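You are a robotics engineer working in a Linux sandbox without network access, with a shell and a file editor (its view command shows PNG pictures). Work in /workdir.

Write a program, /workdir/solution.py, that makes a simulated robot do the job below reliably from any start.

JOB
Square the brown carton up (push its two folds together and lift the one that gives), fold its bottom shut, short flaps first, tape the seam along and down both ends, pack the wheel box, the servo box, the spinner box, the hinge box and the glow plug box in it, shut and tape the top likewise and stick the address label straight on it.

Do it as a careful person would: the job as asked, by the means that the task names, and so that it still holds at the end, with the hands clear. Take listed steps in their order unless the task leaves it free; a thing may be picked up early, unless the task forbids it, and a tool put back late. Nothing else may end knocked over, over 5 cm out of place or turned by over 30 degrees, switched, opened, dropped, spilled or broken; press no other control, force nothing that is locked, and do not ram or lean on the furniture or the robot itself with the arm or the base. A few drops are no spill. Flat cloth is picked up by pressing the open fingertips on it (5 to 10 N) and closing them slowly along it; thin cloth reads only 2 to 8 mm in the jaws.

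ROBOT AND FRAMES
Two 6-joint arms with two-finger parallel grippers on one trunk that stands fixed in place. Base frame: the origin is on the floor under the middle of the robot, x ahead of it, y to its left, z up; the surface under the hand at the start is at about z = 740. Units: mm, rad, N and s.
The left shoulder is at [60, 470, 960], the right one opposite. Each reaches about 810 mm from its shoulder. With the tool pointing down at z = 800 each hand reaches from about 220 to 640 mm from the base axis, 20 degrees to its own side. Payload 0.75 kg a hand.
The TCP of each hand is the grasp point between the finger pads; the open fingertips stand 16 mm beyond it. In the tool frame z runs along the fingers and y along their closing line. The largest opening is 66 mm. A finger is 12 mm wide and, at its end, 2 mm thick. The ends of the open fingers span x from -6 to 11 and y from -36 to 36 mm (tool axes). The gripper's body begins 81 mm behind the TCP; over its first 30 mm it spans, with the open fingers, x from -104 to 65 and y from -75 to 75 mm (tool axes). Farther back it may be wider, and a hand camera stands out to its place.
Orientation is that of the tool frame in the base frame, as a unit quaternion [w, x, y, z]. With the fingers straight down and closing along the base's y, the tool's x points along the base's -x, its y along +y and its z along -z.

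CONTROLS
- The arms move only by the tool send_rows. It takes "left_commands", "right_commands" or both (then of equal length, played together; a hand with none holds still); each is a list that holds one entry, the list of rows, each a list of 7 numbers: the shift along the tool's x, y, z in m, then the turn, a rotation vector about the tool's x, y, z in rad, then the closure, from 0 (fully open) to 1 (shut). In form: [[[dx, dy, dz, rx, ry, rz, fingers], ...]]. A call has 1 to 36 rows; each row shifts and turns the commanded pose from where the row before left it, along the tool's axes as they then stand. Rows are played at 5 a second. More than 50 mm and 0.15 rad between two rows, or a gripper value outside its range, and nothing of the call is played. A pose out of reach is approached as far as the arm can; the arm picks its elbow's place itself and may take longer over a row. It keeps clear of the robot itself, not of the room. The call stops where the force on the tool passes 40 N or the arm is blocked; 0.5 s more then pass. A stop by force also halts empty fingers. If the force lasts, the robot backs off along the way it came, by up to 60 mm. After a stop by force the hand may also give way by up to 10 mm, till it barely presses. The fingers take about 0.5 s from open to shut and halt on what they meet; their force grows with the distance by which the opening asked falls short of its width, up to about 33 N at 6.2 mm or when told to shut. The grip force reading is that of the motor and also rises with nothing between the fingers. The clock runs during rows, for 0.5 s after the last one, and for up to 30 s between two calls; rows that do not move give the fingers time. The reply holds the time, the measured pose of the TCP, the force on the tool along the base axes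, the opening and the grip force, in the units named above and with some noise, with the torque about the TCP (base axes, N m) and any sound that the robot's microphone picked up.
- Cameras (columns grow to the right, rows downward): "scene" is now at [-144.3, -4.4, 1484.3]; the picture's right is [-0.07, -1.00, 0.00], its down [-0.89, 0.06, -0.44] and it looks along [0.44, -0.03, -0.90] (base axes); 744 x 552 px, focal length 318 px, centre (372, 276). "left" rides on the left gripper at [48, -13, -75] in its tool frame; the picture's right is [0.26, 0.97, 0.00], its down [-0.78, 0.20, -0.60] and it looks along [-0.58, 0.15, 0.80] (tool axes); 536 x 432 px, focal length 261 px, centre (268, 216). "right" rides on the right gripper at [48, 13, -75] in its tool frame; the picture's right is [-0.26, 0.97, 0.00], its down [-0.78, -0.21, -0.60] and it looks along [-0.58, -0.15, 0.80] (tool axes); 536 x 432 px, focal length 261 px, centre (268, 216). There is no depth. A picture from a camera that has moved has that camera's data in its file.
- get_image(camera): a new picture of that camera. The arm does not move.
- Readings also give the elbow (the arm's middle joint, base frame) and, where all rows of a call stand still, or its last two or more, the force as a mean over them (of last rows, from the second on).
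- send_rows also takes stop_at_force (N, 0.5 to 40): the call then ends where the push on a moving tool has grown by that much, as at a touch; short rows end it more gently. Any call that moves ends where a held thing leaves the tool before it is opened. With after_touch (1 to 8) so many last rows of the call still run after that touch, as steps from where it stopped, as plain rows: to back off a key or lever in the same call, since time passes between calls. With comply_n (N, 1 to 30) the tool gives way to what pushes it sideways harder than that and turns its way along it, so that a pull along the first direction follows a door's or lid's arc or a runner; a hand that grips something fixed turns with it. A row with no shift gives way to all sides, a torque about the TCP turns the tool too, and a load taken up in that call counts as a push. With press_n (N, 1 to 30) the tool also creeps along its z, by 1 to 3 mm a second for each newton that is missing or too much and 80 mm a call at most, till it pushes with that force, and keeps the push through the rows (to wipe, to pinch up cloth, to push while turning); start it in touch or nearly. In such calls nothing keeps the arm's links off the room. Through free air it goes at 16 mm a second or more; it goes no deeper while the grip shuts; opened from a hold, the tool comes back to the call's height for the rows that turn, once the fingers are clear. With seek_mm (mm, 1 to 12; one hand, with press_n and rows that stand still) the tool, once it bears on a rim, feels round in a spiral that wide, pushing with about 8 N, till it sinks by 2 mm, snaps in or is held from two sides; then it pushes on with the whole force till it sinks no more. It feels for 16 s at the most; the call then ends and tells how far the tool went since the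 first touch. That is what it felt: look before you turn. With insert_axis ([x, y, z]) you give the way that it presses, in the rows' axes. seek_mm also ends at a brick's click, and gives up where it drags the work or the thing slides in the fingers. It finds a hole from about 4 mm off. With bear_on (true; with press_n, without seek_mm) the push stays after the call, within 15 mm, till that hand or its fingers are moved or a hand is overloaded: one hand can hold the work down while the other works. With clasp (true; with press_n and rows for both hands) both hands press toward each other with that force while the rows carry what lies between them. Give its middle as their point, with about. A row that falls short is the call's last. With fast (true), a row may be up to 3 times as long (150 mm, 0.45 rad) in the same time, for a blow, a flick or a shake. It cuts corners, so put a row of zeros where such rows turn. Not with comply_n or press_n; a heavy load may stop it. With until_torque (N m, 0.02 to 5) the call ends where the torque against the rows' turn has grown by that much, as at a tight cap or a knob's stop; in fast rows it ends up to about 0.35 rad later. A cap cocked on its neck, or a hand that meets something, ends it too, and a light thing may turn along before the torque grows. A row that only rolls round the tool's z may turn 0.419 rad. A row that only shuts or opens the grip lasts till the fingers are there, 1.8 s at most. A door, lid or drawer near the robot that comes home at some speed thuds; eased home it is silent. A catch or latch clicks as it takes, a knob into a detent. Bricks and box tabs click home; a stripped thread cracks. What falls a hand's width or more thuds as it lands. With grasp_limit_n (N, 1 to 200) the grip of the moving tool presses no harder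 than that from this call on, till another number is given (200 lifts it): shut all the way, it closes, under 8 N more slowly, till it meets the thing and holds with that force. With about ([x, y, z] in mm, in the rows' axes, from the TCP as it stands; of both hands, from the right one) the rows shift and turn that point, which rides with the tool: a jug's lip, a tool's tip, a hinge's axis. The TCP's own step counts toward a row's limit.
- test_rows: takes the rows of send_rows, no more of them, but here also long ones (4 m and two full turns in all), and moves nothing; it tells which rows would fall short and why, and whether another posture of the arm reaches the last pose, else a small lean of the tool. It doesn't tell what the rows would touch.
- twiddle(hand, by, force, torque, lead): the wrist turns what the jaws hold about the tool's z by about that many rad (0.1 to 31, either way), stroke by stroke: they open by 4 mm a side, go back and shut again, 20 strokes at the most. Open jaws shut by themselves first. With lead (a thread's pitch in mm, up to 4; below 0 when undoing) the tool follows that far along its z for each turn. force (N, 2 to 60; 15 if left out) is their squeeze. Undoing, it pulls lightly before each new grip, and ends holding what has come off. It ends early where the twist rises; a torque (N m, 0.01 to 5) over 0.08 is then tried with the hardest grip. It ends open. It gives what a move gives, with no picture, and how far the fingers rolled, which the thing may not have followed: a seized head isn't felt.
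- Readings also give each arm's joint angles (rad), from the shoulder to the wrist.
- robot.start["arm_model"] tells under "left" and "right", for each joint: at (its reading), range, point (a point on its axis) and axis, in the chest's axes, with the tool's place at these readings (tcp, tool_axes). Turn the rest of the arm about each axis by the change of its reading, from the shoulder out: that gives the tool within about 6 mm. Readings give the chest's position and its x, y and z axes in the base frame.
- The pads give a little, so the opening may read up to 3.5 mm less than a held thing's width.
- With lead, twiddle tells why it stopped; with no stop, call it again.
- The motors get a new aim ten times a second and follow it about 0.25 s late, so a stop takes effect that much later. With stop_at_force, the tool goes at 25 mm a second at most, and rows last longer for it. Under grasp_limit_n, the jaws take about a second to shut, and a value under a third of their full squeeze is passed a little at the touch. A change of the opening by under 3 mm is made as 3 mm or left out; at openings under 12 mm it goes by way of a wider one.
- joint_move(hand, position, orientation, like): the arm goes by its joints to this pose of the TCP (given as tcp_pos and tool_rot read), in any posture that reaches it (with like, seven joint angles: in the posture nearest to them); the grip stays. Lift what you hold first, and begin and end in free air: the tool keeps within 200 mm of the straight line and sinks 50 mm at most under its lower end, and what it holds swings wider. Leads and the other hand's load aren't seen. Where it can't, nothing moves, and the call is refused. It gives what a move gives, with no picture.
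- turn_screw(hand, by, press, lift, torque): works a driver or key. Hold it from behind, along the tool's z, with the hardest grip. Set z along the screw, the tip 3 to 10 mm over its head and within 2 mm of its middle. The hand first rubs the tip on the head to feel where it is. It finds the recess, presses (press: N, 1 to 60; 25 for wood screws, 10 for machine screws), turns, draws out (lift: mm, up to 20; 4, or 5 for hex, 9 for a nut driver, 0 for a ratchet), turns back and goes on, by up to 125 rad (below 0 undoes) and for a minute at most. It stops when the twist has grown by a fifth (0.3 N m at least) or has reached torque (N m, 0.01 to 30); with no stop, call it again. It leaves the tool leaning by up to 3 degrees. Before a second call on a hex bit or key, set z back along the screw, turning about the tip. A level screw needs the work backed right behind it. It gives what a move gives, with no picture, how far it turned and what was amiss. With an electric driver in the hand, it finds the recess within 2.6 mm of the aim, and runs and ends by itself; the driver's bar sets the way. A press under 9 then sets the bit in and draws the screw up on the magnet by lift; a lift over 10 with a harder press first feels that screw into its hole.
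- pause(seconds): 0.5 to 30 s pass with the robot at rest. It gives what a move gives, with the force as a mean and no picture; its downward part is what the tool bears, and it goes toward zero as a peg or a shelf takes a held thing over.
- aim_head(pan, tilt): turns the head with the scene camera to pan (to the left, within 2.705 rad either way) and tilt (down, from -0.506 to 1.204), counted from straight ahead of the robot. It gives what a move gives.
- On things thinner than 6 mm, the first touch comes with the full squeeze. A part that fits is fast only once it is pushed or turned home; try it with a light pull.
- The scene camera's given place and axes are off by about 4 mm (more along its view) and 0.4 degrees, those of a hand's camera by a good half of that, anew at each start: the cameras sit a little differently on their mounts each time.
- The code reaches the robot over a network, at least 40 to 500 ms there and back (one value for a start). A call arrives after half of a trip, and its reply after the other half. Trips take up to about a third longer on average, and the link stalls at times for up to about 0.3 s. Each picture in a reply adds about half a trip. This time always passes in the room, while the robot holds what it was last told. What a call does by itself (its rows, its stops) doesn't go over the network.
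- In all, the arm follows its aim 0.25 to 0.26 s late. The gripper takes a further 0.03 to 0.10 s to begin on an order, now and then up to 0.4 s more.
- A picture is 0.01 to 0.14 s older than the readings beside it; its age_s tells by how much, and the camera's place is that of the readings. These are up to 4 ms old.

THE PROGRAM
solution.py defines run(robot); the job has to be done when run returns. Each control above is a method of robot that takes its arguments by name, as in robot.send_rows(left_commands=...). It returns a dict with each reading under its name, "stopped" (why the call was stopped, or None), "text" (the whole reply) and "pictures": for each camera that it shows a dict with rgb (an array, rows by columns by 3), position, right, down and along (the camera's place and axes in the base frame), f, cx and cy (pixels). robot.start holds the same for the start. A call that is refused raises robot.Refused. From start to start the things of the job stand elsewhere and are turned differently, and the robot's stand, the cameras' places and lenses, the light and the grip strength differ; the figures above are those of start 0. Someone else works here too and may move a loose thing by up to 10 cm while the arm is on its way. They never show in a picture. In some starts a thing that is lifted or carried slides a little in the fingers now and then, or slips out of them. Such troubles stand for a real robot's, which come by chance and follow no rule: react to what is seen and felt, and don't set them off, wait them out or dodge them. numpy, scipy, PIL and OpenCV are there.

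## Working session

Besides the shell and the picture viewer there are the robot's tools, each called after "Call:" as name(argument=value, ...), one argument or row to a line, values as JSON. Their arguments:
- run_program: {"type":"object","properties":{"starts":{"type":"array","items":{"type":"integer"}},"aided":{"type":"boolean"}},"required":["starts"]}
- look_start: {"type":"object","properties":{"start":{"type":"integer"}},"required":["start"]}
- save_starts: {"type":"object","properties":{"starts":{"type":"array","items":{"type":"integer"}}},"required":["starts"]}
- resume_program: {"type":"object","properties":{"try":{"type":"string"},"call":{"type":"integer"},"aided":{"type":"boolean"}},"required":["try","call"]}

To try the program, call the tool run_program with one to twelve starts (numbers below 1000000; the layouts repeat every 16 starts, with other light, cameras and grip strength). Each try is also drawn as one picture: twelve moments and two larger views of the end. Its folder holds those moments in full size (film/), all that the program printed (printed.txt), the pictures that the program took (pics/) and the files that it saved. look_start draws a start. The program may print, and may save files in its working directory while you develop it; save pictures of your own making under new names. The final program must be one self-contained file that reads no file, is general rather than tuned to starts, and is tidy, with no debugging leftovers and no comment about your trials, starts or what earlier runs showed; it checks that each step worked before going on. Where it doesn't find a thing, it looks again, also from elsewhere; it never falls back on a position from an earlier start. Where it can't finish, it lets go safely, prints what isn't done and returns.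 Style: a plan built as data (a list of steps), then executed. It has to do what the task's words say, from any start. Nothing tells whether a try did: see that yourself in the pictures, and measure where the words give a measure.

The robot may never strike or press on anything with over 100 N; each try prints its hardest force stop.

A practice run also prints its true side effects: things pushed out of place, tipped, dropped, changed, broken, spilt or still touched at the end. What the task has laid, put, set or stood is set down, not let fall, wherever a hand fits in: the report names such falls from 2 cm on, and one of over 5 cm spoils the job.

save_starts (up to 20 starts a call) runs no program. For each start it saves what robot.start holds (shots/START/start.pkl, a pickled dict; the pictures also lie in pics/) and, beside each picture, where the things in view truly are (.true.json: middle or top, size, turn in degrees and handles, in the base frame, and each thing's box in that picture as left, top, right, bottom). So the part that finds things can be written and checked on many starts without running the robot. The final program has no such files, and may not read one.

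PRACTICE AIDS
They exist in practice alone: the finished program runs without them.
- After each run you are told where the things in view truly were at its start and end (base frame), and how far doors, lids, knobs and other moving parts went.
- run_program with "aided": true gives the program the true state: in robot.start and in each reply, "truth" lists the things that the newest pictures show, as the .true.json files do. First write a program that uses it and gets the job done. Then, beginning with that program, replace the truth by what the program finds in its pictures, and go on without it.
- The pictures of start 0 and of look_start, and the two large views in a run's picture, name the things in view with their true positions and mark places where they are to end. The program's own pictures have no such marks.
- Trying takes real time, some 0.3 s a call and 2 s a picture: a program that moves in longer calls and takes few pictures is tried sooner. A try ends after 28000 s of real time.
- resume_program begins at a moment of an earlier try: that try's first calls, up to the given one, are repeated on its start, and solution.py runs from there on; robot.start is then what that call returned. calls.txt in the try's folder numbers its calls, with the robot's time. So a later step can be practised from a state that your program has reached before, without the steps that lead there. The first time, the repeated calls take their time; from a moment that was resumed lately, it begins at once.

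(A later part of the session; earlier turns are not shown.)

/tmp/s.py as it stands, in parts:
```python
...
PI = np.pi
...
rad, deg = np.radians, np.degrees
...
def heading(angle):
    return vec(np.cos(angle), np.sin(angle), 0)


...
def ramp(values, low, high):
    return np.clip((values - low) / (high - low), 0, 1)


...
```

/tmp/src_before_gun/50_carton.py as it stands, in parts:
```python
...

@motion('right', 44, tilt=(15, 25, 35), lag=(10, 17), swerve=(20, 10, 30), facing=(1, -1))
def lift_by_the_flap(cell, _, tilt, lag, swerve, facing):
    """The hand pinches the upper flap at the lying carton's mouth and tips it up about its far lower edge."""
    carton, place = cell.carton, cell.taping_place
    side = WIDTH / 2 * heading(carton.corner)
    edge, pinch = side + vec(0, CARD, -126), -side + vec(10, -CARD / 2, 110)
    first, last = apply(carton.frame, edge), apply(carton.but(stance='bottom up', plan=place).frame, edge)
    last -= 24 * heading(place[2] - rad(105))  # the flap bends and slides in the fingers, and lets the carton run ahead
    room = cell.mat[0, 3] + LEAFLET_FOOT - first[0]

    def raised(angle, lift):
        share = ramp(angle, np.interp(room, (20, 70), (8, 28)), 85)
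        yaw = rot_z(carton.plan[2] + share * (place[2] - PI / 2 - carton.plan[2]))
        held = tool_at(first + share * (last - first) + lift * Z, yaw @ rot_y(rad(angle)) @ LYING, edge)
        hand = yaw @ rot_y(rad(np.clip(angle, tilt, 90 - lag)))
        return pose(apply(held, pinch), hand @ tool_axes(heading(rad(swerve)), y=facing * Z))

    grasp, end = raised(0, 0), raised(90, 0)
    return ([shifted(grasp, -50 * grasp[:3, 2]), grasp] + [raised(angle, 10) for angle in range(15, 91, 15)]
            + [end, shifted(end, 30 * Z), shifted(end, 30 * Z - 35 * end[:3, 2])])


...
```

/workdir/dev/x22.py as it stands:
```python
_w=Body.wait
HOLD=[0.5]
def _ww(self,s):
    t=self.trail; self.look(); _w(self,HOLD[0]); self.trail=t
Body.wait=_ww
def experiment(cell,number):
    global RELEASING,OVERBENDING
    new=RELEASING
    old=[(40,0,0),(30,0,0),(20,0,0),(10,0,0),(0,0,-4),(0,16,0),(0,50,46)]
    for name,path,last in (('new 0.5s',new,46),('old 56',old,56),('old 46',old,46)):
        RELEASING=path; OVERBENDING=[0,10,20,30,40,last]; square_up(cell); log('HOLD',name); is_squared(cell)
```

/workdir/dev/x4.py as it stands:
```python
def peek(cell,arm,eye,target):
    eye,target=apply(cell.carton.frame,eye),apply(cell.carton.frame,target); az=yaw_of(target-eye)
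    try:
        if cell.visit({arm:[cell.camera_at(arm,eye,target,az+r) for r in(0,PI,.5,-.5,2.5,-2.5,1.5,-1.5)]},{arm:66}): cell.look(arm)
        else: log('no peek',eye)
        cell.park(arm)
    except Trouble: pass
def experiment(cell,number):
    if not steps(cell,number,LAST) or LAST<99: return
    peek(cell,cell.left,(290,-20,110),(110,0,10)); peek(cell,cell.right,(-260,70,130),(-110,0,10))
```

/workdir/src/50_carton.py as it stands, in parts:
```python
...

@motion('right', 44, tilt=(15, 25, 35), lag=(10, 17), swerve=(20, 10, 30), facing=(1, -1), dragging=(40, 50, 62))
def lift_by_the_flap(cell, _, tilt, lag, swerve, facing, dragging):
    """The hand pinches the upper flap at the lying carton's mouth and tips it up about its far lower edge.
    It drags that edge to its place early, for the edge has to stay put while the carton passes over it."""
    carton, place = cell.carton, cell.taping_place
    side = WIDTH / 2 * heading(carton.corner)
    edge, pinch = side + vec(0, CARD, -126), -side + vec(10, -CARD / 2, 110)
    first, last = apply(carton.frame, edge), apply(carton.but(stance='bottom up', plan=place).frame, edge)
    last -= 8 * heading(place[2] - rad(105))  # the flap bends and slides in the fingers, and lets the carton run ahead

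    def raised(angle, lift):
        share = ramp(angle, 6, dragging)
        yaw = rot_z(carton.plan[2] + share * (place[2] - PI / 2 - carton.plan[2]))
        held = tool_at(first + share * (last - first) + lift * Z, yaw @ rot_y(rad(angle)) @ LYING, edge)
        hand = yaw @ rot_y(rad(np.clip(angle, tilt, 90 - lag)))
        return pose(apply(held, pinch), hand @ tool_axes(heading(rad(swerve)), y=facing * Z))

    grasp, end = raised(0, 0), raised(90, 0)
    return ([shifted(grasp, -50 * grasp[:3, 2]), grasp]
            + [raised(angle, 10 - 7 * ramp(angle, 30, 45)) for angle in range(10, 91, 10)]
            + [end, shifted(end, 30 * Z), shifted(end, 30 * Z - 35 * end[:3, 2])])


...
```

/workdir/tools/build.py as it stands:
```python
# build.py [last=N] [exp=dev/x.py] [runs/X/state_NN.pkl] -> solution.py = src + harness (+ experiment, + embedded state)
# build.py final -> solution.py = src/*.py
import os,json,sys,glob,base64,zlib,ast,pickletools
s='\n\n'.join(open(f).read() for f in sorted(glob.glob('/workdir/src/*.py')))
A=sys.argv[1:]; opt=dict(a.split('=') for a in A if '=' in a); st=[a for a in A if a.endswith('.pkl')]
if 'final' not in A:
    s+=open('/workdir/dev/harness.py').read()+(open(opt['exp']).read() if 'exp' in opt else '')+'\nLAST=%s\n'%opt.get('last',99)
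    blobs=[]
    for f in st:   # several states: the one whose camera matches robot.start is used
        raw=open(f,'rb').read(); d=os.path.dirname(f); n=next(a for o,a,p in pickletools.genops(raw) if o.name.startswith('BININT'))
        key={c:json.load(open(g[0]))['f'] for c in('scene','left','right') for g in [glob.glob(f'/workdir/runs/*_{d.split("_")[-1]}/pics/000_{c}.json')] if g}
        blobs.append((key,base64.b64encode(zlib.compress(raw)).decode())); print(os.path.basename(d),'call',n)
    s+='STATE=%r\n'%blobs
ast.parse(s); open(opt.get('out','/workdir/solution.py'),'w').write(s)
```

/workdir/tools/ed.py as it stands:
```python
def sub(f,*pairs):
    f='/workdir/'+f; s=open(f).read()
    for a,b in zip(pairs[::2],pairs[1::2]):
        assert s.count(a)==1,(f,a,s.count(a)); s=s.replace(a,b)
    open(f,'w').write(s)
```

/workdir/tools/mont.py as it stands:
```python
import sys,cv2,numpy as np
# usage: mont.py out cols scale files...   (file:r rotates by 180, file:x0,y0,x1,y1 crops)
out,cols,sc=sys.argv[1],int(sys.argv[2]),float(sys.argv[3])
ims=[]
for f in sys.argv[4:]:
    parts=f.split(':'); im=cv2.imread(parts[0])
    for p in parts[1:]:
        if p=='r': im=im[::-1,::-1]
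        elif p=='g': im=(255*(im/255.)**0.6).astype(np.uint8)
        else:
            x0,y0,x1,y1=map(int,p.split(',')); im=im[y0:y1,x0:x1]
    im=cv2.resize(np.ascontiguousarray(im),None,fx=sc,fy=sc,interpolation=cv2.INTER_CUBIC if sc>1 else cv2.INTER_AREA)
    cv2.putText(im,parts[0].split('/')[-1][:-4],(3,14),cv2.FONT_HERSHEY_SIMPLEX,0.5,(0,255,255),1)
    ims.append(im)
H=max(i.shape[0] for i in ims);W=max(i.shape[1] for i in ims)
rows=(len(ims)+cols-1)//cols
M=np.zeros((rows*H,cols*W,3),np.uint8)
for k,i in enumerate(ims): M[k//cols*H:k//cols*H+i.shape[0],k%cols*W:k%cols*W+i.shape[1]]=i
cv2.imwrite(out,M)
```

View /workdir/runs/110_start112/film.png

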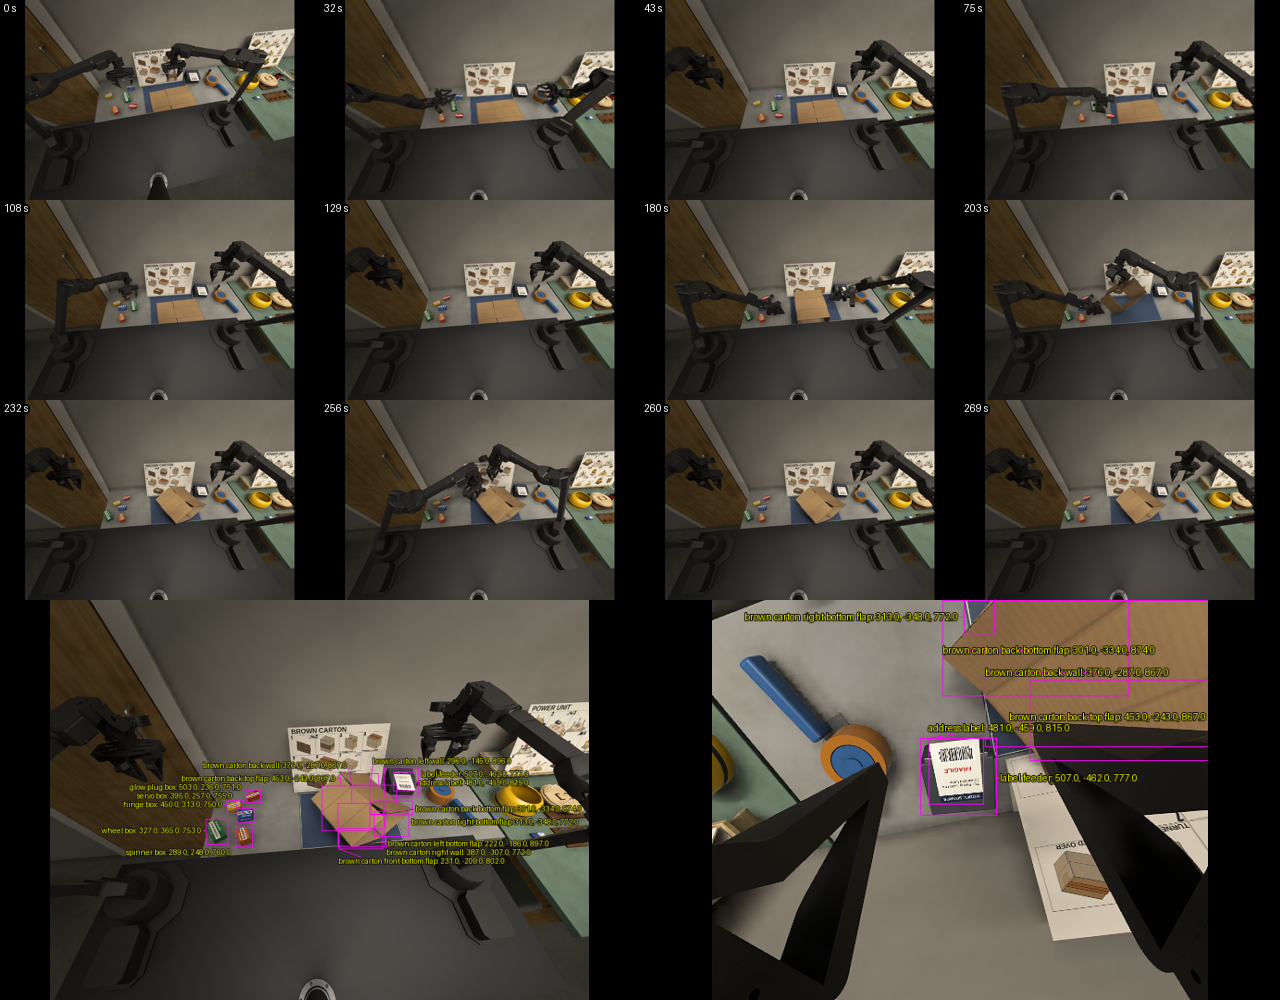

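```bash
cd /workdir; cat dev/x18.py; python3 tools/build.py exp=dev/x18.py runs/110_start112/state_04.pkl; grep -h "way lift_by" runs/110_*/out.txt; grep -h -A4 "way lift_by" runs/110_*/out.txt | grep -c . ; for d in runs/110_*; do awk '/way lift_by/{f=1;n=0} f&&/^    m /{n++; if(n>=3&&n<=4) printf "%s | ", substr($0,16,75)} END{print ""}' $d/out.txt; done
```

```text
# split two-handed multi-key moves into single keys, with a look after each
_mv=Body.move
def _m(self,routes,speed=150,widths=None,dwell=0):
    n=max(len(r) if isinstance(r,list) else 1 for r in routes.values())
    if len(routes)<2 or n<2 or widths: return _mv(self,routes,speed,widths,dwell)
    for i,s in enumerate(np.broadcast_to(speed,n)):
        _mv(self,{a:r[i] for a,r in routes.items()},s); t=self.trail; self.look(); self.trail=t
Body.move=_m
TRIES=1
def experiment(cell,number): steps(cell,number,number+1)
110_start112 call 98
   way lift_by_the_flap r {'tilt': 25, 'lag': 10, 'swerve': 10, 'facing': -1, 'dragging': 50} cost 10.1 slack 0.52 q5 0.33 q3 0.88 {}
   way lift_by_the_flap r {'tilt': 25, 'lag': 17, 'swerve': 30, 'facing': -1, 'dragging': 40} cost 11.6 slack 0.33 q5 0.39 q3 0.84 {}
   way lift_by_the_flap r {'tilt': 15, 'lag': 17, 'swerve': 30, 'facing': -1, 'dragging': 40} cost 9.8 slack 0.32 q5 0.48 q3 0.88 {}
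   way lift_by_the_flap r {'tilt': 15, 'lag': 17, 'swerve': 30, 'facing': -1, 'dragging': 40} cost 9.6 slack 0.35 q5 0.46 q3 0.86 {}
   way lift_by_the_flap r {'tilt': 25, 'lag': 10, 'swerve': 10, 'facing': -1, 'dragging': 62} cost 11.6 slack 0.50 q5 0.32 q3 0.58 {}
   way lift_by_the_flap r {'tilt': 15, 'lag': 17, 'swerve': 20, 'facing': -1, 'dragging': 40} cost 9.1 slack 0.26 q5 0.34 q3 0.89 {}
   way lift_by_the_flap r {'tilt': 15, 'lag': 17, 'swerve': 30, 'facing': -1, 'dragging': 40} cost 10.1 slack 0.32 q5 0.45 q3 0.90 {'own stand': 12}
   way lift_by_the_flap r {'tilt': 25, 'lag': 10, 'swerve': 10, 'facing': -1, 'dragging': 62} cost 10.9 slack 0.46 q5 0.34 q3 0.54 {}
   way lift_by_the_flap r {'tilt': 15, 'lag': 17, 'swerve': 20, 'facing': -1, 'dragging': 40} cost 12.1 slack 0.19 q5 0.36 q3 0.46 {}
   way lift_by_the_flap r {'tilt': 15, 'lag': 17, 'swerve': 20, 'facing': -1, 'dragging': 40} cost 14.2 slack 0.14 q5 0.31 q3 0.49 {}
   way lift_by_the_flap r {'tilt': 15, 'lag': 17, 'swerve': 20, 'facing': -1, 'dragging': 40} cost 12.9 slack 0.17 q5 0.34 q3 0.43 {}
   way lift_by_the_flap r {'tilt': 15, 'lag': 17, 'swerve': 30, 'facing': -1, 'dragging': 40} cost 9.9 slack 0.31 q5 0.46 q3 0.87 {}
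71
 r[ 194 -126  895] e[-0.1  4.2  4.1] 1.4 F[-2 -2 11] w13.0 g23 |  r[377 -29 976] e[-3.8  4.7 19.5] 2.8 F[-7 -4 14] w5.8 g23 | 
 r[284 -84 894] e[0.2 2.2 0.6] 0.5 F[-3 -4  2] w43.7 g0 |  r[284 -84 894] e[ 2.   8.7 11.6] 2.7 F[-4 -2 11] w6.7 g32 | 
 r[355 -61 895] e[0.2 5.3 6.4] 1.8 F[-2 -3  8] w5.0 g22 |  r[417 -33 976] e[-2.8 -2.5  1.1] 0.5 F[-6 -8  5] w3.0 g22 | 
 r[349 -75 895] e[1.5 5.8 8.9] 1.8 F[-2 -2  7] w3.6 g32 |  r[422 -36 976] e[-2.3 -2.1 -1. ] 0.7 F[-4 -5  3] w2.6 g32 | 
 r[245 -78 895] e[-0.9  4.4  5. ] 1.3 F[-3 -2  9] w12.2 g26 |  r[419 -35 976] e[-0.2 -2.7  6.7] 0.7 F[-6 -8  2] w2.6 g26 | 
 r[ 305 -146  895] e[0.7 1.2 2.6] 0.4 F[-3 -4  2] w43.5 g0 |  r[ 305 -146  895] e[2.2 4.6 7.6] 1.6 F[-4 -3  7] w3.5 g33 | 
 r[307 -62 895] e[1.  3.3 8.5] 1.7 F[-2 -1  8] w4.1 g27 |  r[419 -35 976] e[-1.9 -4.2  0. ] 0.8 F[-6 -8  4] w2.7 g27 | 
 r[255 -66 893] e[-1.3  0.6 -1.6] 0.4 F[-1 -6  2] w43.7 g0 |  r[255 -66 893] e[-0.5  3.7  1.7] 0.7 F[-3 -4  8] w12.2 g24 | 
 r[408 -80 895] e[-0.2  0.5 -0.1] 0.2 F[-4 -4  2] w44.5 g0 |  r[408 -80 895] e[1.9 5.  8.9] 1.7 F[-3 -3  6] w4.2 g12 | 
 r[350 -69 895] e[1.3 4.5 4.8] 1.4 F[-2 -3  9] w5.6 g21 |  r[464 -35 976] e[-1.6 -2.8  2.8] 0.5 F[-3 -3  0] w3.1 g22 | 
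 r[366 -12 895] e[1.2 6.  7.6] 1.9 F[-4 -4  7] w3.6 g33 |  r[467 -34 976] e[-3.1  0.2  7.5] 0.3 F[-13 -11  -3] w2.4 g34 | 
 r[362 -15 894] e[1.4 5.3 7.9] 2.0 F[-3 -2  9] w3.8 g32 |  r[421 -37 976] e[-0.4 -1.8 -1.4] 0.7 F[-8 -8  2] w2.5 g32 | 
```

```bash
cd /workdir; sed 's/len(routes)<2 or n<2/n<2/' dev/x18.py > dev/x22.py; python3 tools/build.py exp=dev/x22.py runs/110_start112/state_04.pkl
```

```text
110_start112 call 98
```

Call:
resume_program(
  try="110_start112",
  call=98,
  aided=true,
)

```text
start 112: the program ran to its end; ended at 227 s after 36 calls; force stops 0; side effects: sc carton front bottom is still touched; picture: runs/111_start112/film.png
truly, at the start (base frame, mm): brown carton middle [302.0, -146.0, 742.0], turned -88.0 degrees; wheel box middle [402.0, 163.0, 753.0], turned -169.0 degrees; brown carton inside top [258.0, -148.0, 818.0], turned -88.0 degrees; servo box middle [503.0, 120.0, 755.0], turned 91.0 degrees; spinner box middle [289.0, 248.0, 760.0], turned 21.0 degrees; hinge box middle [450.0, 313.0, 750.0], turned 109.0 degrees; glow plug box middle [306.0, 113.0, 751.0], turned -99.0 degrees; address label middle [481.0, -459.0, 815.0], turned -98.0 degrees; brown carton back top flap middle [396.0, -293.0, 751.0], turned to 0.0 degrees (shut 90.0, open 0.0); brown carton front top flap middle [391.0, -143.0, 742.0], turned to 0.0 degrees (shut 90.0, open 0.0); brown carton back wall middle [307.0, -296.0, 751.0], turned to 178.0 degrees (shut 90.0, open 0.0); carton leaflet middle [577.0, -165.0, 885.0], turned -90.0 degrees; brown carton left top flap middle [386.0, -109.0, 748.0], turned to 0.0 degrees (shut 90.0, open 0.0); brown carton left wall middle [301.0, -111.0, 748.0], turned to 2.0 degrees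 (shut 90.0, open 0.0); brown carton back bottom flap middle [218.0, -299.0, 751.0], turned to 0.0 degrees (shut 90.0, open 0.0); brown carton left bottom flap middle [216.0, -114.0, 748.0], turned to 0.0 degrees (shut 90.0, open 0.0)
truly, at the end (base frame, mm): brown carton middle [310.0, -138.0, 801.0], turned -66.0 degrees; wheel box middle [327.0, 365.0, 753.0], turned -149.0 degrees; servo box middle [395.0, 257.0, 755.0], turned 96.0 degrees; spinner box middle [289.0, 248.0, 760.0], turned 21.0 degrees; hinge box middle [450.0, 313.0, 750.0], turned 109.0 degrees; glow plug box middle [503.0, 236.0, 751.0], turned -68.0 degrees; address label middle [481.0, -459.0, 815.0], turned -98.0 degrees; brown carton back bottom flap middle [285.0, -300.0, 883.0], turned to -13.1 degrees (shut 90.0, open 0.0); brown carton back wall middle [364.0, -261.0, 876.0], turned to 118.8 degrees (shut 90.0, open 0.0); brown carton back top flap middle [445.0, -225.0, 876.0], turned to -0.2 degrees (shut 90.0, open 0.0); brown carton right bottom flap middle [296.0, -319.0, 777.0], turned to -0.0 degrees (shut 90.0, open 0.0); brown carton right wall middle [374.0, -285.0, 777.0], turned to 61.2 degrees (shut 90.0, open 0.0); brown carton left bottom flap middle [221.0, -147.0, 900.0], turned to -1.3 degrees (shut 90.0, open 0.0); brown carton left wall middle [299.0, -114.0, 899.0], turned to 61.2 degrees (shut 90.0, open 0.0); label feeder middle [507.0, -462.0, 777.0], turned -98.0 degrees; brown carton front bottom flap middle [229.0, -174.0, 801.0], turned to 1.3 degrees (shut 90.0, open 0.0)
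truly, parts that move: brown carton back top flap turns from 90 (shut) to 0 (open) degrees: 0 at the start, -2.2 to 0 on the way, -0.2 at the end; brown carton front top flap turns from 90 (shut) to 0 (open) degrees: 0 at the start, 0 to 5.1 on the way, 1.3 at the end; brown carton back wall turns from 90 (shut) to 0 (open) degrees: 178 at the start, 45 to 178 on the way, 118.8 at the end; brown carton left top flap turns from 90 (shut) to 0 (open) degrees: 0 at the start, 0 to 5.3 on the way, 0.7 at the end; brown carton left wall turns from 90 (shut) to 0 (open) degrees: 2 at the start, 2 to 135 on the way, 61.2 at the end; brown carton back bottom flap turns from 90 (shut) to 0 (open) degrees: 0 at the start, -34.1 to 0 on the way, -13.1 at the end; brown carton left bottom flap turns from 90 (shut) to 0 (open) degrees: 0 at the start, -2.2 to 0.1 on the way, -1.3 at the end; brown carton right bottom flap turns from 90 (shut) to 0 (open) degrees: -0 at the start, -0 to -0 on the way, -0 at the end
```

```bash
cd /workdir; M=1 L=1 W=200 tools/brief 111 112 | cut -c1-200 | head -36; cd runs/111_start112; python3 ../../tools/mont.py /tmp/m.png 4 1.3 $(ls v*s.png | sed -n '2,13p' | sed 's/$/:270,110,520,370/')
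```

```text
== 4 stand it bottom up (call 98, 0s, cpu 0)
 way lift_by_the_flap r {tilt: 25, lag: 10, swerve: 10, facing: -1, dragging: 50} cost 10.1 slack 0.52 q5 0.33 q3 0.88 {}
 m 100 191s r[150 -135 916] e[1.1 1.4 -0.5] 0.4 F[0 2 3] w43.6 g0
 look v035s 101 bbf=0 btf=0 bw=87 fbf=0 ftf=0 lbf=0 ltf=0 lw=92 rbf=0 ton[303.0, -139.0, 742.0] -88.0 0
 m 102 192s r[194 -126 895] e[-0.4 1.4 -0.6] 0.5 F[-1 -1 3] w43.6 g0
 m 103 194s r[194 -126 895] e[0.1 4.5 2.3] 1.1 F[-2 -1 10] w14.4 g23
 m 104 195s r[212 -143 944] e[-0.4 0.3 -2.2] 0.6 F[0 7 -7] w2.9 g23
 look v036s 105 bbf=-14 btf=0 bw=94 fbf=-4 ftf=1 lbf=0 ltf=0 lw=85 rbf=0 rw=85 ton[298.0, -143.0, 761.0] -88.0 7
 m 106 196s r[219 -177 976] e[-2 1.1 -6.3] 1.0 F[-2 10 -10] w2.9 g23
 look v037s 107 bbf=-21 btf=0 bw=113 fbf=-15 ftf=1 lbf=0 ltf=0 lw=66 rbf=0 ton[311.0, -133.0, 798.0] -82.0 7
 m 108 198s r[234 -193 1002] e[0 -0.5 -1.1] 0.5 F[3 8 -3] w2.9 g23
 look v038s 109 bbf=-15 btf=0 bw=109 fbf=-2 ftf=1 lbf=0 ltf=0 lw=70 rbf=0 ton[311.0, -171.0, 820.0] -83.0 13
 m 110 200s r[248 -192 1016] e[0.6 -1.8 1.2] 0.8 F[1 0 -6] w3.2 g24
 look v039s 111 bbf=-18 btf=0 bw=116 fbf=-1 ftf=1 lbf=0 ltf=0 lw=63 ton[319.0, -167.0, 832.0] -77.0 19
 m 112 201s r[256 -173 1023] e[5.2 -1.6 5.3] 1.9 F[0 -1 -2] w3.6 g23
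 look v040s 113 bbf=-30 btf=0 bw=119 fbf=5 ftf=1 lbf=0 ltf=0 lw=60 rbf=0 ton[332.0, -136.0, 841.0] -65.0 21
 m 114 202s r[288 -135 1025] e[1.6 -2.7 0.9] 0.9 F[-2 -3 -4] w3.6 g23
 look v041s 115 bbf=-29 btf=0 bw=116 fbf=2 ftf=1 lbf=0 ltf=0 lw=63 rbf=0 ton[334.0, -136.0, 826.0] -61.0 31 ide[302.0, -113.0, 906.0] -61.0 None
 m 116 204s r[319 -98 1018] e[-3.1 1.7 7.4] 1.6 F[-5 -4 2] w3.6 g22
 look v042s 117 bbf=-33 btf=0 bw=93 fbf=0 lbf=0 ltf=0 lw=86 rbf=0 rw=86 ton[360.0, -146.0, 826.0] -51.0 33 ide[338.0, -126.0, 909.0] -51.0 None
 m 118 205s r[349 -62 1002] e[-6.7 6.1 20.2] 3.3 F[-8 -5 12] w4.3 g23
 look v043s 119 bbf=-34 btf=0 bw=77 fbf=0 lbf=0 ltf=3 lw=102 rbf=0 rw=102 ton[372.0, -142.0, 833.0] -51.0 39 ide[367.0, -119.0, 919.0] -51.0 None
 m 120 206s r[377 -29 979] e[-6 7.7 17.2] 2.7 F[-7 -3 10] w6.1 g23
 look v044s 121 bbf=-20 btf=-2 bw=45 fbf=0 lbf=0 ltf=5 lw=134 rbf=0 rw=134 ton[389.0, -146.0, 840.0] -57.0 58 ide[423.0, -124.0, 919.0] -57.0 None
 m 122 207s r[377 -29 976] e[-5 9.7 19.6] 2.9 F[-1 6 17] w6.1 g24
 look v045s 123 bbf=-19 btf=-2 bw=45 fbf=0 lbf=0 ltf=5 lw=135 rbf=0 rw=135 ton[389.0, -146.0, 841.0] -57.0 58 ide[424.0, -123.0, 919.0] -57.0 None
 m 124 209s r[377 -29 976] e[0.1 1.3 -1.5] 0.5 F[0 1 4] w44.3 g0
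 m 125 210s r[377 -29 1006] e[0.6 -0.4 -1.3] 0.3 F[-8 -9 -4] w44.3 g0
 look v046s 126 bbf=-15 btf=0 bw=75 fbf=0 lbf=0 ltf=0 lw=104 rbf=0 rw=104 ton[340.0, -117.0, 839.0] -57.0 52 ide[368.0, -99.0, 922.0] -57.0 None
 m 127 211s r[378 -38 1040] e[0 1.2 -5] 0.4 F[-1 -1 -4] w44.3 g0
 look v047s 128 bbf=-15 btf=0 bw=79 fbf=0 ftf=1 lbf=0 ltf=0 lw=100 rbf=0 ton[333.0, -112.0, 840.0] -57.0 52 ide[361.0, -94.0, 922.0] -57.0 None
 look v048s 129 bbf=-15 btf=0 bw=79 fbf=0 ftf=1 lbf=0 ltf=0 lw=100 rbf=0 ton[333.0, -112.0, 840.0] -57.0 52 ide[361.0, -94.0, 922.0] -57.0 None
 m 130 218s l[330 420 1080] e[-2.5 1.4 0.1] 0.6 F[2 -1 -4] w0.0 g17 r[330 -420 1080] e[1.4 2 0.7] 0.4 F[6 1 3] w44.3 g0
 look v049s 131 bbf=-14 btf=0 bw=113 fbf=0 lbf=0 lw=66 rbf=0 rw=66 ton[309.0, -140.0, 802.0] -65.0 34
 m 132 222s r[282 -166 958] e[4.9 -2 1.2] 1.1 F[5 -1 5] w65.9 g0
 look v050r 133 
```

View /tmp/m.png

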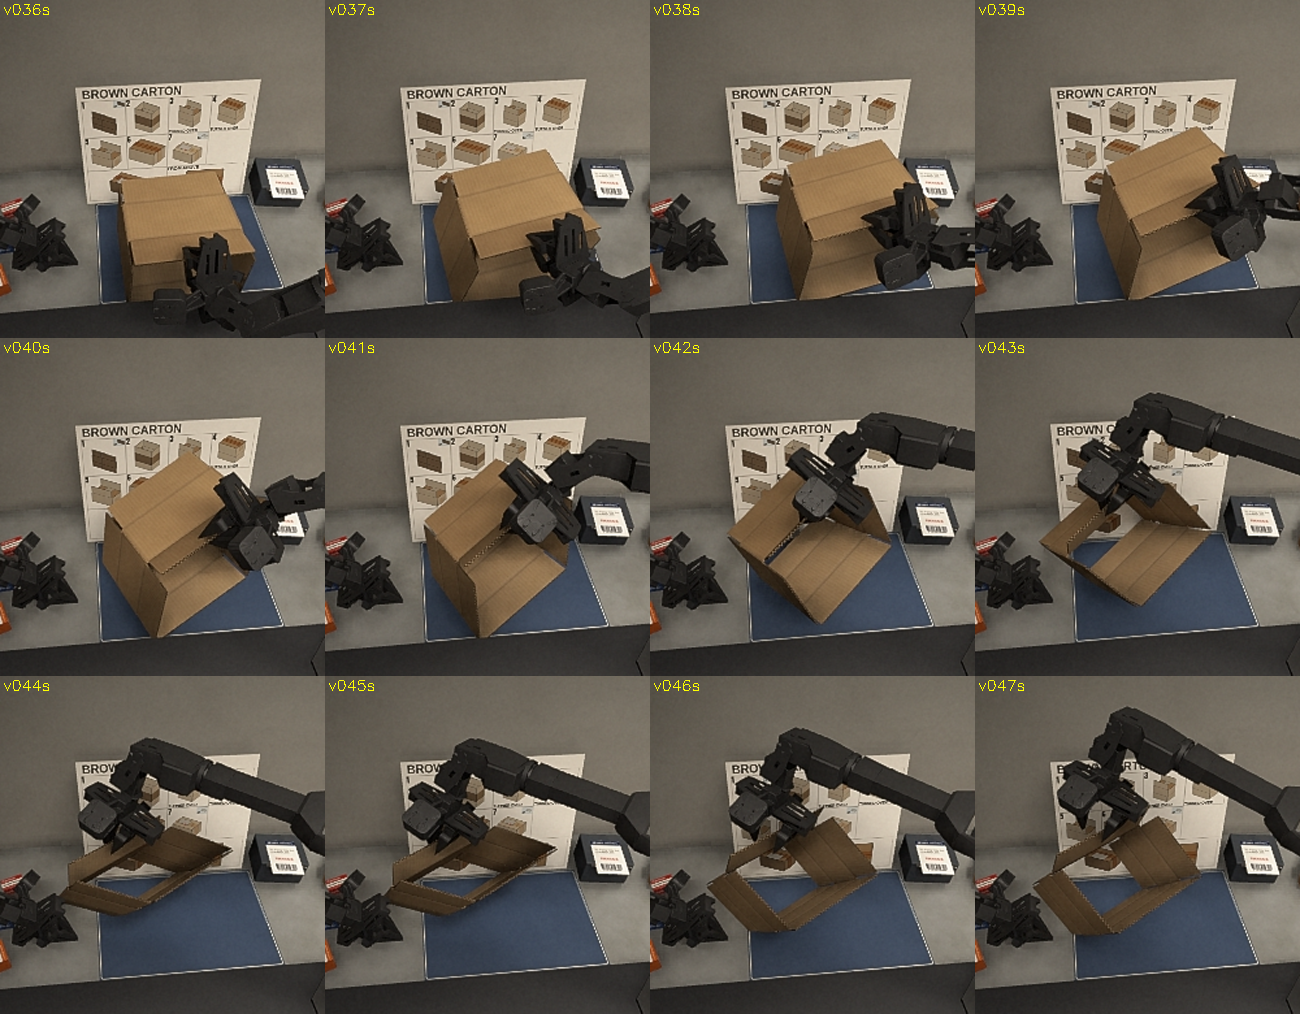

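```bash
cd /workdir; cat > /tmp/e.py <<'EOF'
exec(open('/workdir/tools/ed.py').read())
sub('src/50_carton.py', "share = ramp(angle, 6, dragging)", "share = ramp(angle, 28, dragging)",
"""    It drags that edge to its place early, for the edge has to stay put while the carton passes over it.\"\"\"""",
"""    It drags that edge to its place once the mouth is above the robot's stand, and before the carton passes over it.\"\"\"""",
"last -= 8 * heading(place[2] - rad(105))  # the flap bends and slides in the fingers, and lets the carton run ahead",
"last -= 5 * heading(place[2] - PI / 2)  # the flap bends, and lets the carton run ahead")
EOF
python3 /tmp/e.py; python3 tools/build.py; cd tools; (STEPS=2,5 LIM=4 python3 dry.py 0 1 2 3 4 5 6 7 > /tmp/a.txt 2>&1 & STEPS=2,5 LIM=4 python3 dry.py 8 9 10 11 12 13 14 15 > /tmp/b.txt 2>&1; wait); cat /tmp/a.txt /tmp/b.txt | grep '####\|lift_by\|TROUBLE'; cd ..; grep -B12 -A3 "missed the glow" runs/110_start112/out.txt | cut -c1-220;  grep -B10 -A3 "missed the hinge" runs/110_start118/out.txt | cut -c1-220
```

```text
##### 0 mat (365, -185) gun [ 312.  -686.     0.2]
4    way lift_by_the_flap r {tilt: 25, lag: 10, swerve: 10, facing: -1, dragging: 50} cost 9.5 slack 0.63 q5 0.40 q3 0.85 {}
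##### 1 mat (415, -85) gun [ 375.  -579.     0.2]
4    way lift_by_the_flap r {tilt: 25, lag: 10, swerve: 10, facing: -1, dragging: 62} cost 10.2 slack 0.51 q5 0.39 q3 0.58 {}
##### 2 mat (415, -85) gun [ 362.  -543.     0.1]
4    way lift_by_the_flap r {tilt: 15, lag: 10, swerve: 10, facing: -1, dragging: 62} cost 9.2 slack 0.51 q5 0.43 q3 0.58 {own stand: 12}
##### 3 mat (465, -35) gun [ 412.  -493.     0.1]
4    way lift_by_the_flap r {tilt: 15, lag: 10, swerve: 10, facing: -1, dragging: 62} cost 9.0 slack 0.51 q5 0.41 q3 0.58 {}
##### 4 mat (465, -135) gun [ 471.  -616.     0.1]
4    way lift_by_the_flap r {tilt: 15, lag: 10, swerve: 10, facing: -1, dragging: 62} cost 9.3 slack 0.51 q5 0.44 q3 0.58 {}
##### 5 mat (415, -135) gun [ 351.  -636.     0.1]
4    way lift_by_the_flap r {tilt: 25, lag: 10, swerve: 10, facing: -1, dragging: 62} cost 10.3 slack 0.51 q5 0.42 q3 0.58 {}
##### 6 mat (465, -185) gun [ 447.  -647.    -0.2]
4    way lift_by_the_flap r {tilt: 25, lag: 10, swerve: 10, facing: -1, dragging: 62} cost 13.1 slack 0.51 q5 0.27 q3 0.58 {}
##### 7 mat (415, -35) gun [ 362.  -493.     0.1]
4    way lift_by_the_flap r {tilt: 15, lag: 10, swerve: 10, facing: -1, dragging: 62} cost 9.2 slack 0.51 q5 0.44 q3 0.58 {own stand: 12}
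##### 8 mat (415, -35) gun [ 413.  -532.     0.1]
4    way lift_by_the_flap r {tilt: 25, lag: 10, swerve: 10, facing: -1, dragging: 50} cost 9.6 slack 0.51 q5 0.37 q3 0.58 {}
##### 9 mat (415, -35) gun [ 384.  -546.     0.2]
4    way lift_by_the_flap r {tilt: 25, lag: 10, swerve: 10, facing: -1, dragging: 50} cost 9.7 slack 0.51 q5 0.35 q3 0.58 {}
##### 10 mat (515, -135) gun [ 473. -575.   -0.]
4    way lift_by_the_flap r {tilt: 15, lag: 17, swerve: 10, facing: -1, dragging: 62} cost 11.0 slack 0.45 q5 0.36 q3 0.48 {}
##### 11 mat (415, -85) gun [ 362.  -543.     0.1]
4    way lift_by_the_flap r {tilt: 15, lag: 10, swerve: 10, facing: -1, dragging: 62} cost 9.2 slack 0.51 q5 0.43 q3 0.58 {own stand: 12}
##### 12 mat (515, -85) gun [ 466. -527.    0.]
4    way lift_by_the_flap r {tilt: 15, lag: 17, swerve: 10, facing: -1, dragging: 62} cost 11.1 slack 0.45 q5 0.41 q3 0.48 {}
##### 13 mat (415, -85) gun [ 362.  -543.     0.1]
4    way lift_by_the_flap r {tilt: 15, lag: 10, swerve: 10, facing: -1, dragging: 62} cost 9.2 slack 0.51 q5 0.43 q3 0.58 {own stand: 12}
##### 14 mat (515, -35) gun [ 468.  -486.     0.1]
4    way lift_by_the_flap r {tilt: 15, lag: 17, swerve: 10, facing: -1, dragging: 62} cost 11.2 slack 0.45 q5 0.38 q3 0.48 {}
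##### 15 mat (465, 15) gun [ 412.  -443.     0.1]
4    way lift_by_the_flap r {tilt: 15, lag: 10, swerve: 10, facing: -1, dragging: 62} cost 8.9 slack 0.51 q5 0.46 q3 0.58 {}
   way push_on_the_folds l {'facing': -1, 'skew': 0, 'offset': 0} cost 6.5 slack 0.43 q5 0.37 q3 1.52 {}
   way push_on_the_folds r {'facing': 1, 'skew': 0, 'offset': 0} cost 5.4 slack 0.54 q5 0.79 q3 2.41 {'own stand': 8}
   way carrying_aside l {'quarter': 2, 'pitch': 17, 'skew': 0, 'side': 0, 'spot': array([375., 231.,   2.]), 'name': 'glow plug box'} cost 3.3 slack 0.47 q5 1.07 q3 1.34 {'spinner box': 12}
    m  35   49s l[305  85 843] e[2.  1.2 0.5] 0.2 F[-4  7  0] w51.8 g0
    look v022l 36 
    m  37   51s l[308  96 800] e[ 1.1 -0.4  0.4] 0.1 F[ 1 -1  3] w56.2 g0
    m  38   52s l[308  96 800] e[ 0.7  1.  -1.7] 0.3 F[ 0 -3  2] w56.2 g0
    m  39   53s l[308  96 800] e[-0.1 -0.6 -0.4] 0.5 F[ 0  0 -4] w56.2 g0
    look v023l 40 
   close None
    m  41   55s l[309 108 762] e[-0.5  0.4 -1.8] 0.3 F[ 1 -2  3] w56.2 g0
    m  42   56s l[309 108 762] e[-0.3  1.6 -3.7] 0.3 F[ 0 -3  2] w0.0 g18
  TROUBLE the fingers have missed the glow plug box
    m  45   61s l[308  96 800] e[ 0.6 -0.6 -1.9] 0.2 F[ 0  1 -4] w56.2 g0 r[ 330 -420 1080] e[-0.9 -0.   1. ] 0.3 F[0 0 2] w65.9 g0
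    m  46   64s l[ 330  420 1080] e[ 1.4 -0.2 -0.3] 0.5 F[ 5 -2  2] w56.2 g0
    look v024s 47 bbf=0 btf=0 bw=178 rbf=0 rtf=0 rw=2 ide[258.0, -148.0, 818.0] -88.0 None
   way carrying_aside l {'quarter': 0, 'pitch': 48, 'skew': 28, 'side': 0, 'spot': array([564., 367.,   2.]), 'name': 'hinge box'} cost 15.1 slack 0.03 q5 0.67 q3 0.79 {}
    m  61  114s l[629 176 819] e[-1.5 -1.  -2.8] 0.8 F[-7  2  3] w55.8 g0
    look v026l 62 
    m  63  116s l[643 147 789] e[-1.1  0.3 -2.7] 0.7 F[-8  4  3] w65.8 g0
    m  64  118s l[643 147 789] e[ 0.6 -1.2 -2.8] 0.5 F[ 5 -1 -3] w65.8 g0
    m  65  119s l[643 147 789] e[-0.6 -0.7 -2.7] 0.5 F[10 -4 -5] w65.8 g0
    look v027l 66 
   close [-0.2 -0.5]
    m  67  122s l[658 121 762] e[ 7.4  2.2 13.1] 1.7 F[-9  6  9] w65.8 g0
    m  68  124s l[658 121 762] e[ 3.8 -5.9 13.3] 1.7 F[ 4 -2  8] w0.0 g25
  TROUBLE the fingers have missed the hinge box
    m  71  130s l[643 147 789] e[-0.3  0.6 -6.7] 0.4 F[11 -5 -6] w66.0 g0 r[ 330 -420 1080] e[-0.4  0.   0.1] 0.3 F[0 1 2] w66.0 g0
    m  72  134s l[ 330  420 1080] e[ 0.2 -1.4  1.4] 0.6 F[ 5 -3  2] w66.0 g0
    look v028s 73 bbf=0 btf=0 bw=178 fbf=0 lbf=0 rbf=0 rtf=0 rw=2 ide[364.0, -142.0, 818.0] -71.0 None
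```

```bash
cd /workdir; cat > /tmp/e.py <<'EOF'
exec(open('/workdir/tools/ed.py').read())
sub('src/50_carton.py', "share = ramp(angle, 28, dragging)", "share = ramp(angle, 28, 60)",
", facing=(1, -1), dragging=(40, 50, 62))", ", facing=(1, -1))", "tilt, lag, swerve, facing, dragging):", "tilt, lag, swerve, facing):",
"last -= 5 * heading", "last -= 14 * heading",
"raised(angle, 10 - 7 * ramp(angle, 30, 45))", "raised(angle, 9 - 6 * ramp(angle, 60, 90))")
EOF
python3 /tmp/e.py; python3 tools/build.py exp=dev/x4.py; cd tools; (STEPS=2,5 LIM=4 python3 dry.py 0 1 2 3 4 5 6 7 > /tmp/a.txt 2>&1 & STEPS=2,5 LIM=4 python3 dry.py 8 9 10 11 12 13 14 15 > /tmp/b.txt 2>&1; wait); cat /tmp/a.txt /tmp/b.txt | grep 'lift_by\|TROUBLE'
```

```text
4    way lift_by_the_flap r {tilt: 25, lag: 10, swerve: 10, facing: -1} cost 8.1 slack 0.66 q5 0.51 q3 0.93 {}
4    way lift_by_the_flap r {tilt: 25, lag: 10, swerve: 10, facing: -1} cost 8.2 slack 0.56 q5 0.39 q3 0.70 {}
4    way lift_by_the_flap r {tilt: 15, lag: 10, swerve: 10, facing: -1} cost 7.2 slack 0.56 q5 0.42 q3 0.70 {own stand: 12}
4    way lift_by_the_flap r {tilt: 15, lag: 10, swerve: 10, facing: -1} cost 7.1 slack 0.56 q5 0.40 q3 0.70 {}
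4    way lift_by_the_flap r {tilt: 15, lag: 10, swerve: 10, facing: -1} cost 7.3 slack 0.56 q5 0.44 q3 0.70 {}
4    way lift_by_the_flap r {tilt: 25, lag: 10, swerve: 10, facing: -1} cost 8.3 slack 0.56 q5 0.42 q3 0.70 {}
4    way lift_by_the_flap r {tilt: 25, lag: 10, swerve: 10, facing: -1} cost 11.3 slack 0.56 q5 0.27 q3 0.70 {}
4    way lift_by_the_flap r {tilt: 15, lag: 10, swerve: 10, facing: -1} cost 7.2 slack 0.56 q5 0.43 q3 0.70 {own stand: 12}
4    way lift_by_the_flap r {tilt: 25, lag: 10, swerve: 10, facing: -1} cost 8.0 slack 0.56 q5 0.51 q3 0.70 {}
4    way lift_by_the_flap r {tilt: 25, lag: 10, swerve: 10, facing: -1} cost 8.1 slack 0.56 q5 0.46 q3 0.70 {}
4    way lift_by_the_flap r {tilt: 15, lag: 17, swerve: 10, facing: -1} cost 8.1 slack 0.51 q5 0.35 q3 0.63 {}
4    way lift_by_the_flap r {tilt: 15, lag: 10, swerve: 10, facing: -1} cost 7.2 slack 0.56 q5 0.42 q3 0.70 {own stand: 12}
4    way lift_by_the_flap r {tilt: 15, lag: 17, swerve: 10, facing: -1} cost 8.1 slack 0.51 q5 0.40 q3 0.63 {}
4    way lift_by_the_flap r {tilt: 15, lag: 10, swerve: 10, facing: -1} cost 7.2 slack 0.56 q5 0.42 q3 0.70 {own stand: 12}
4    way lift_by_the_flap r {tilt: 15, lag: 17, swerve: 10, facing: -1} cost 8.2 slack 0.51 q5 0.37 q3 0.63 {}
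4    way lift_by_the_flap r {tilt: 15, lag: 10, swerve: 10, facing: -1} cost 6.9 slack 0.56 q5 0.45 q3 0.70 {}
```

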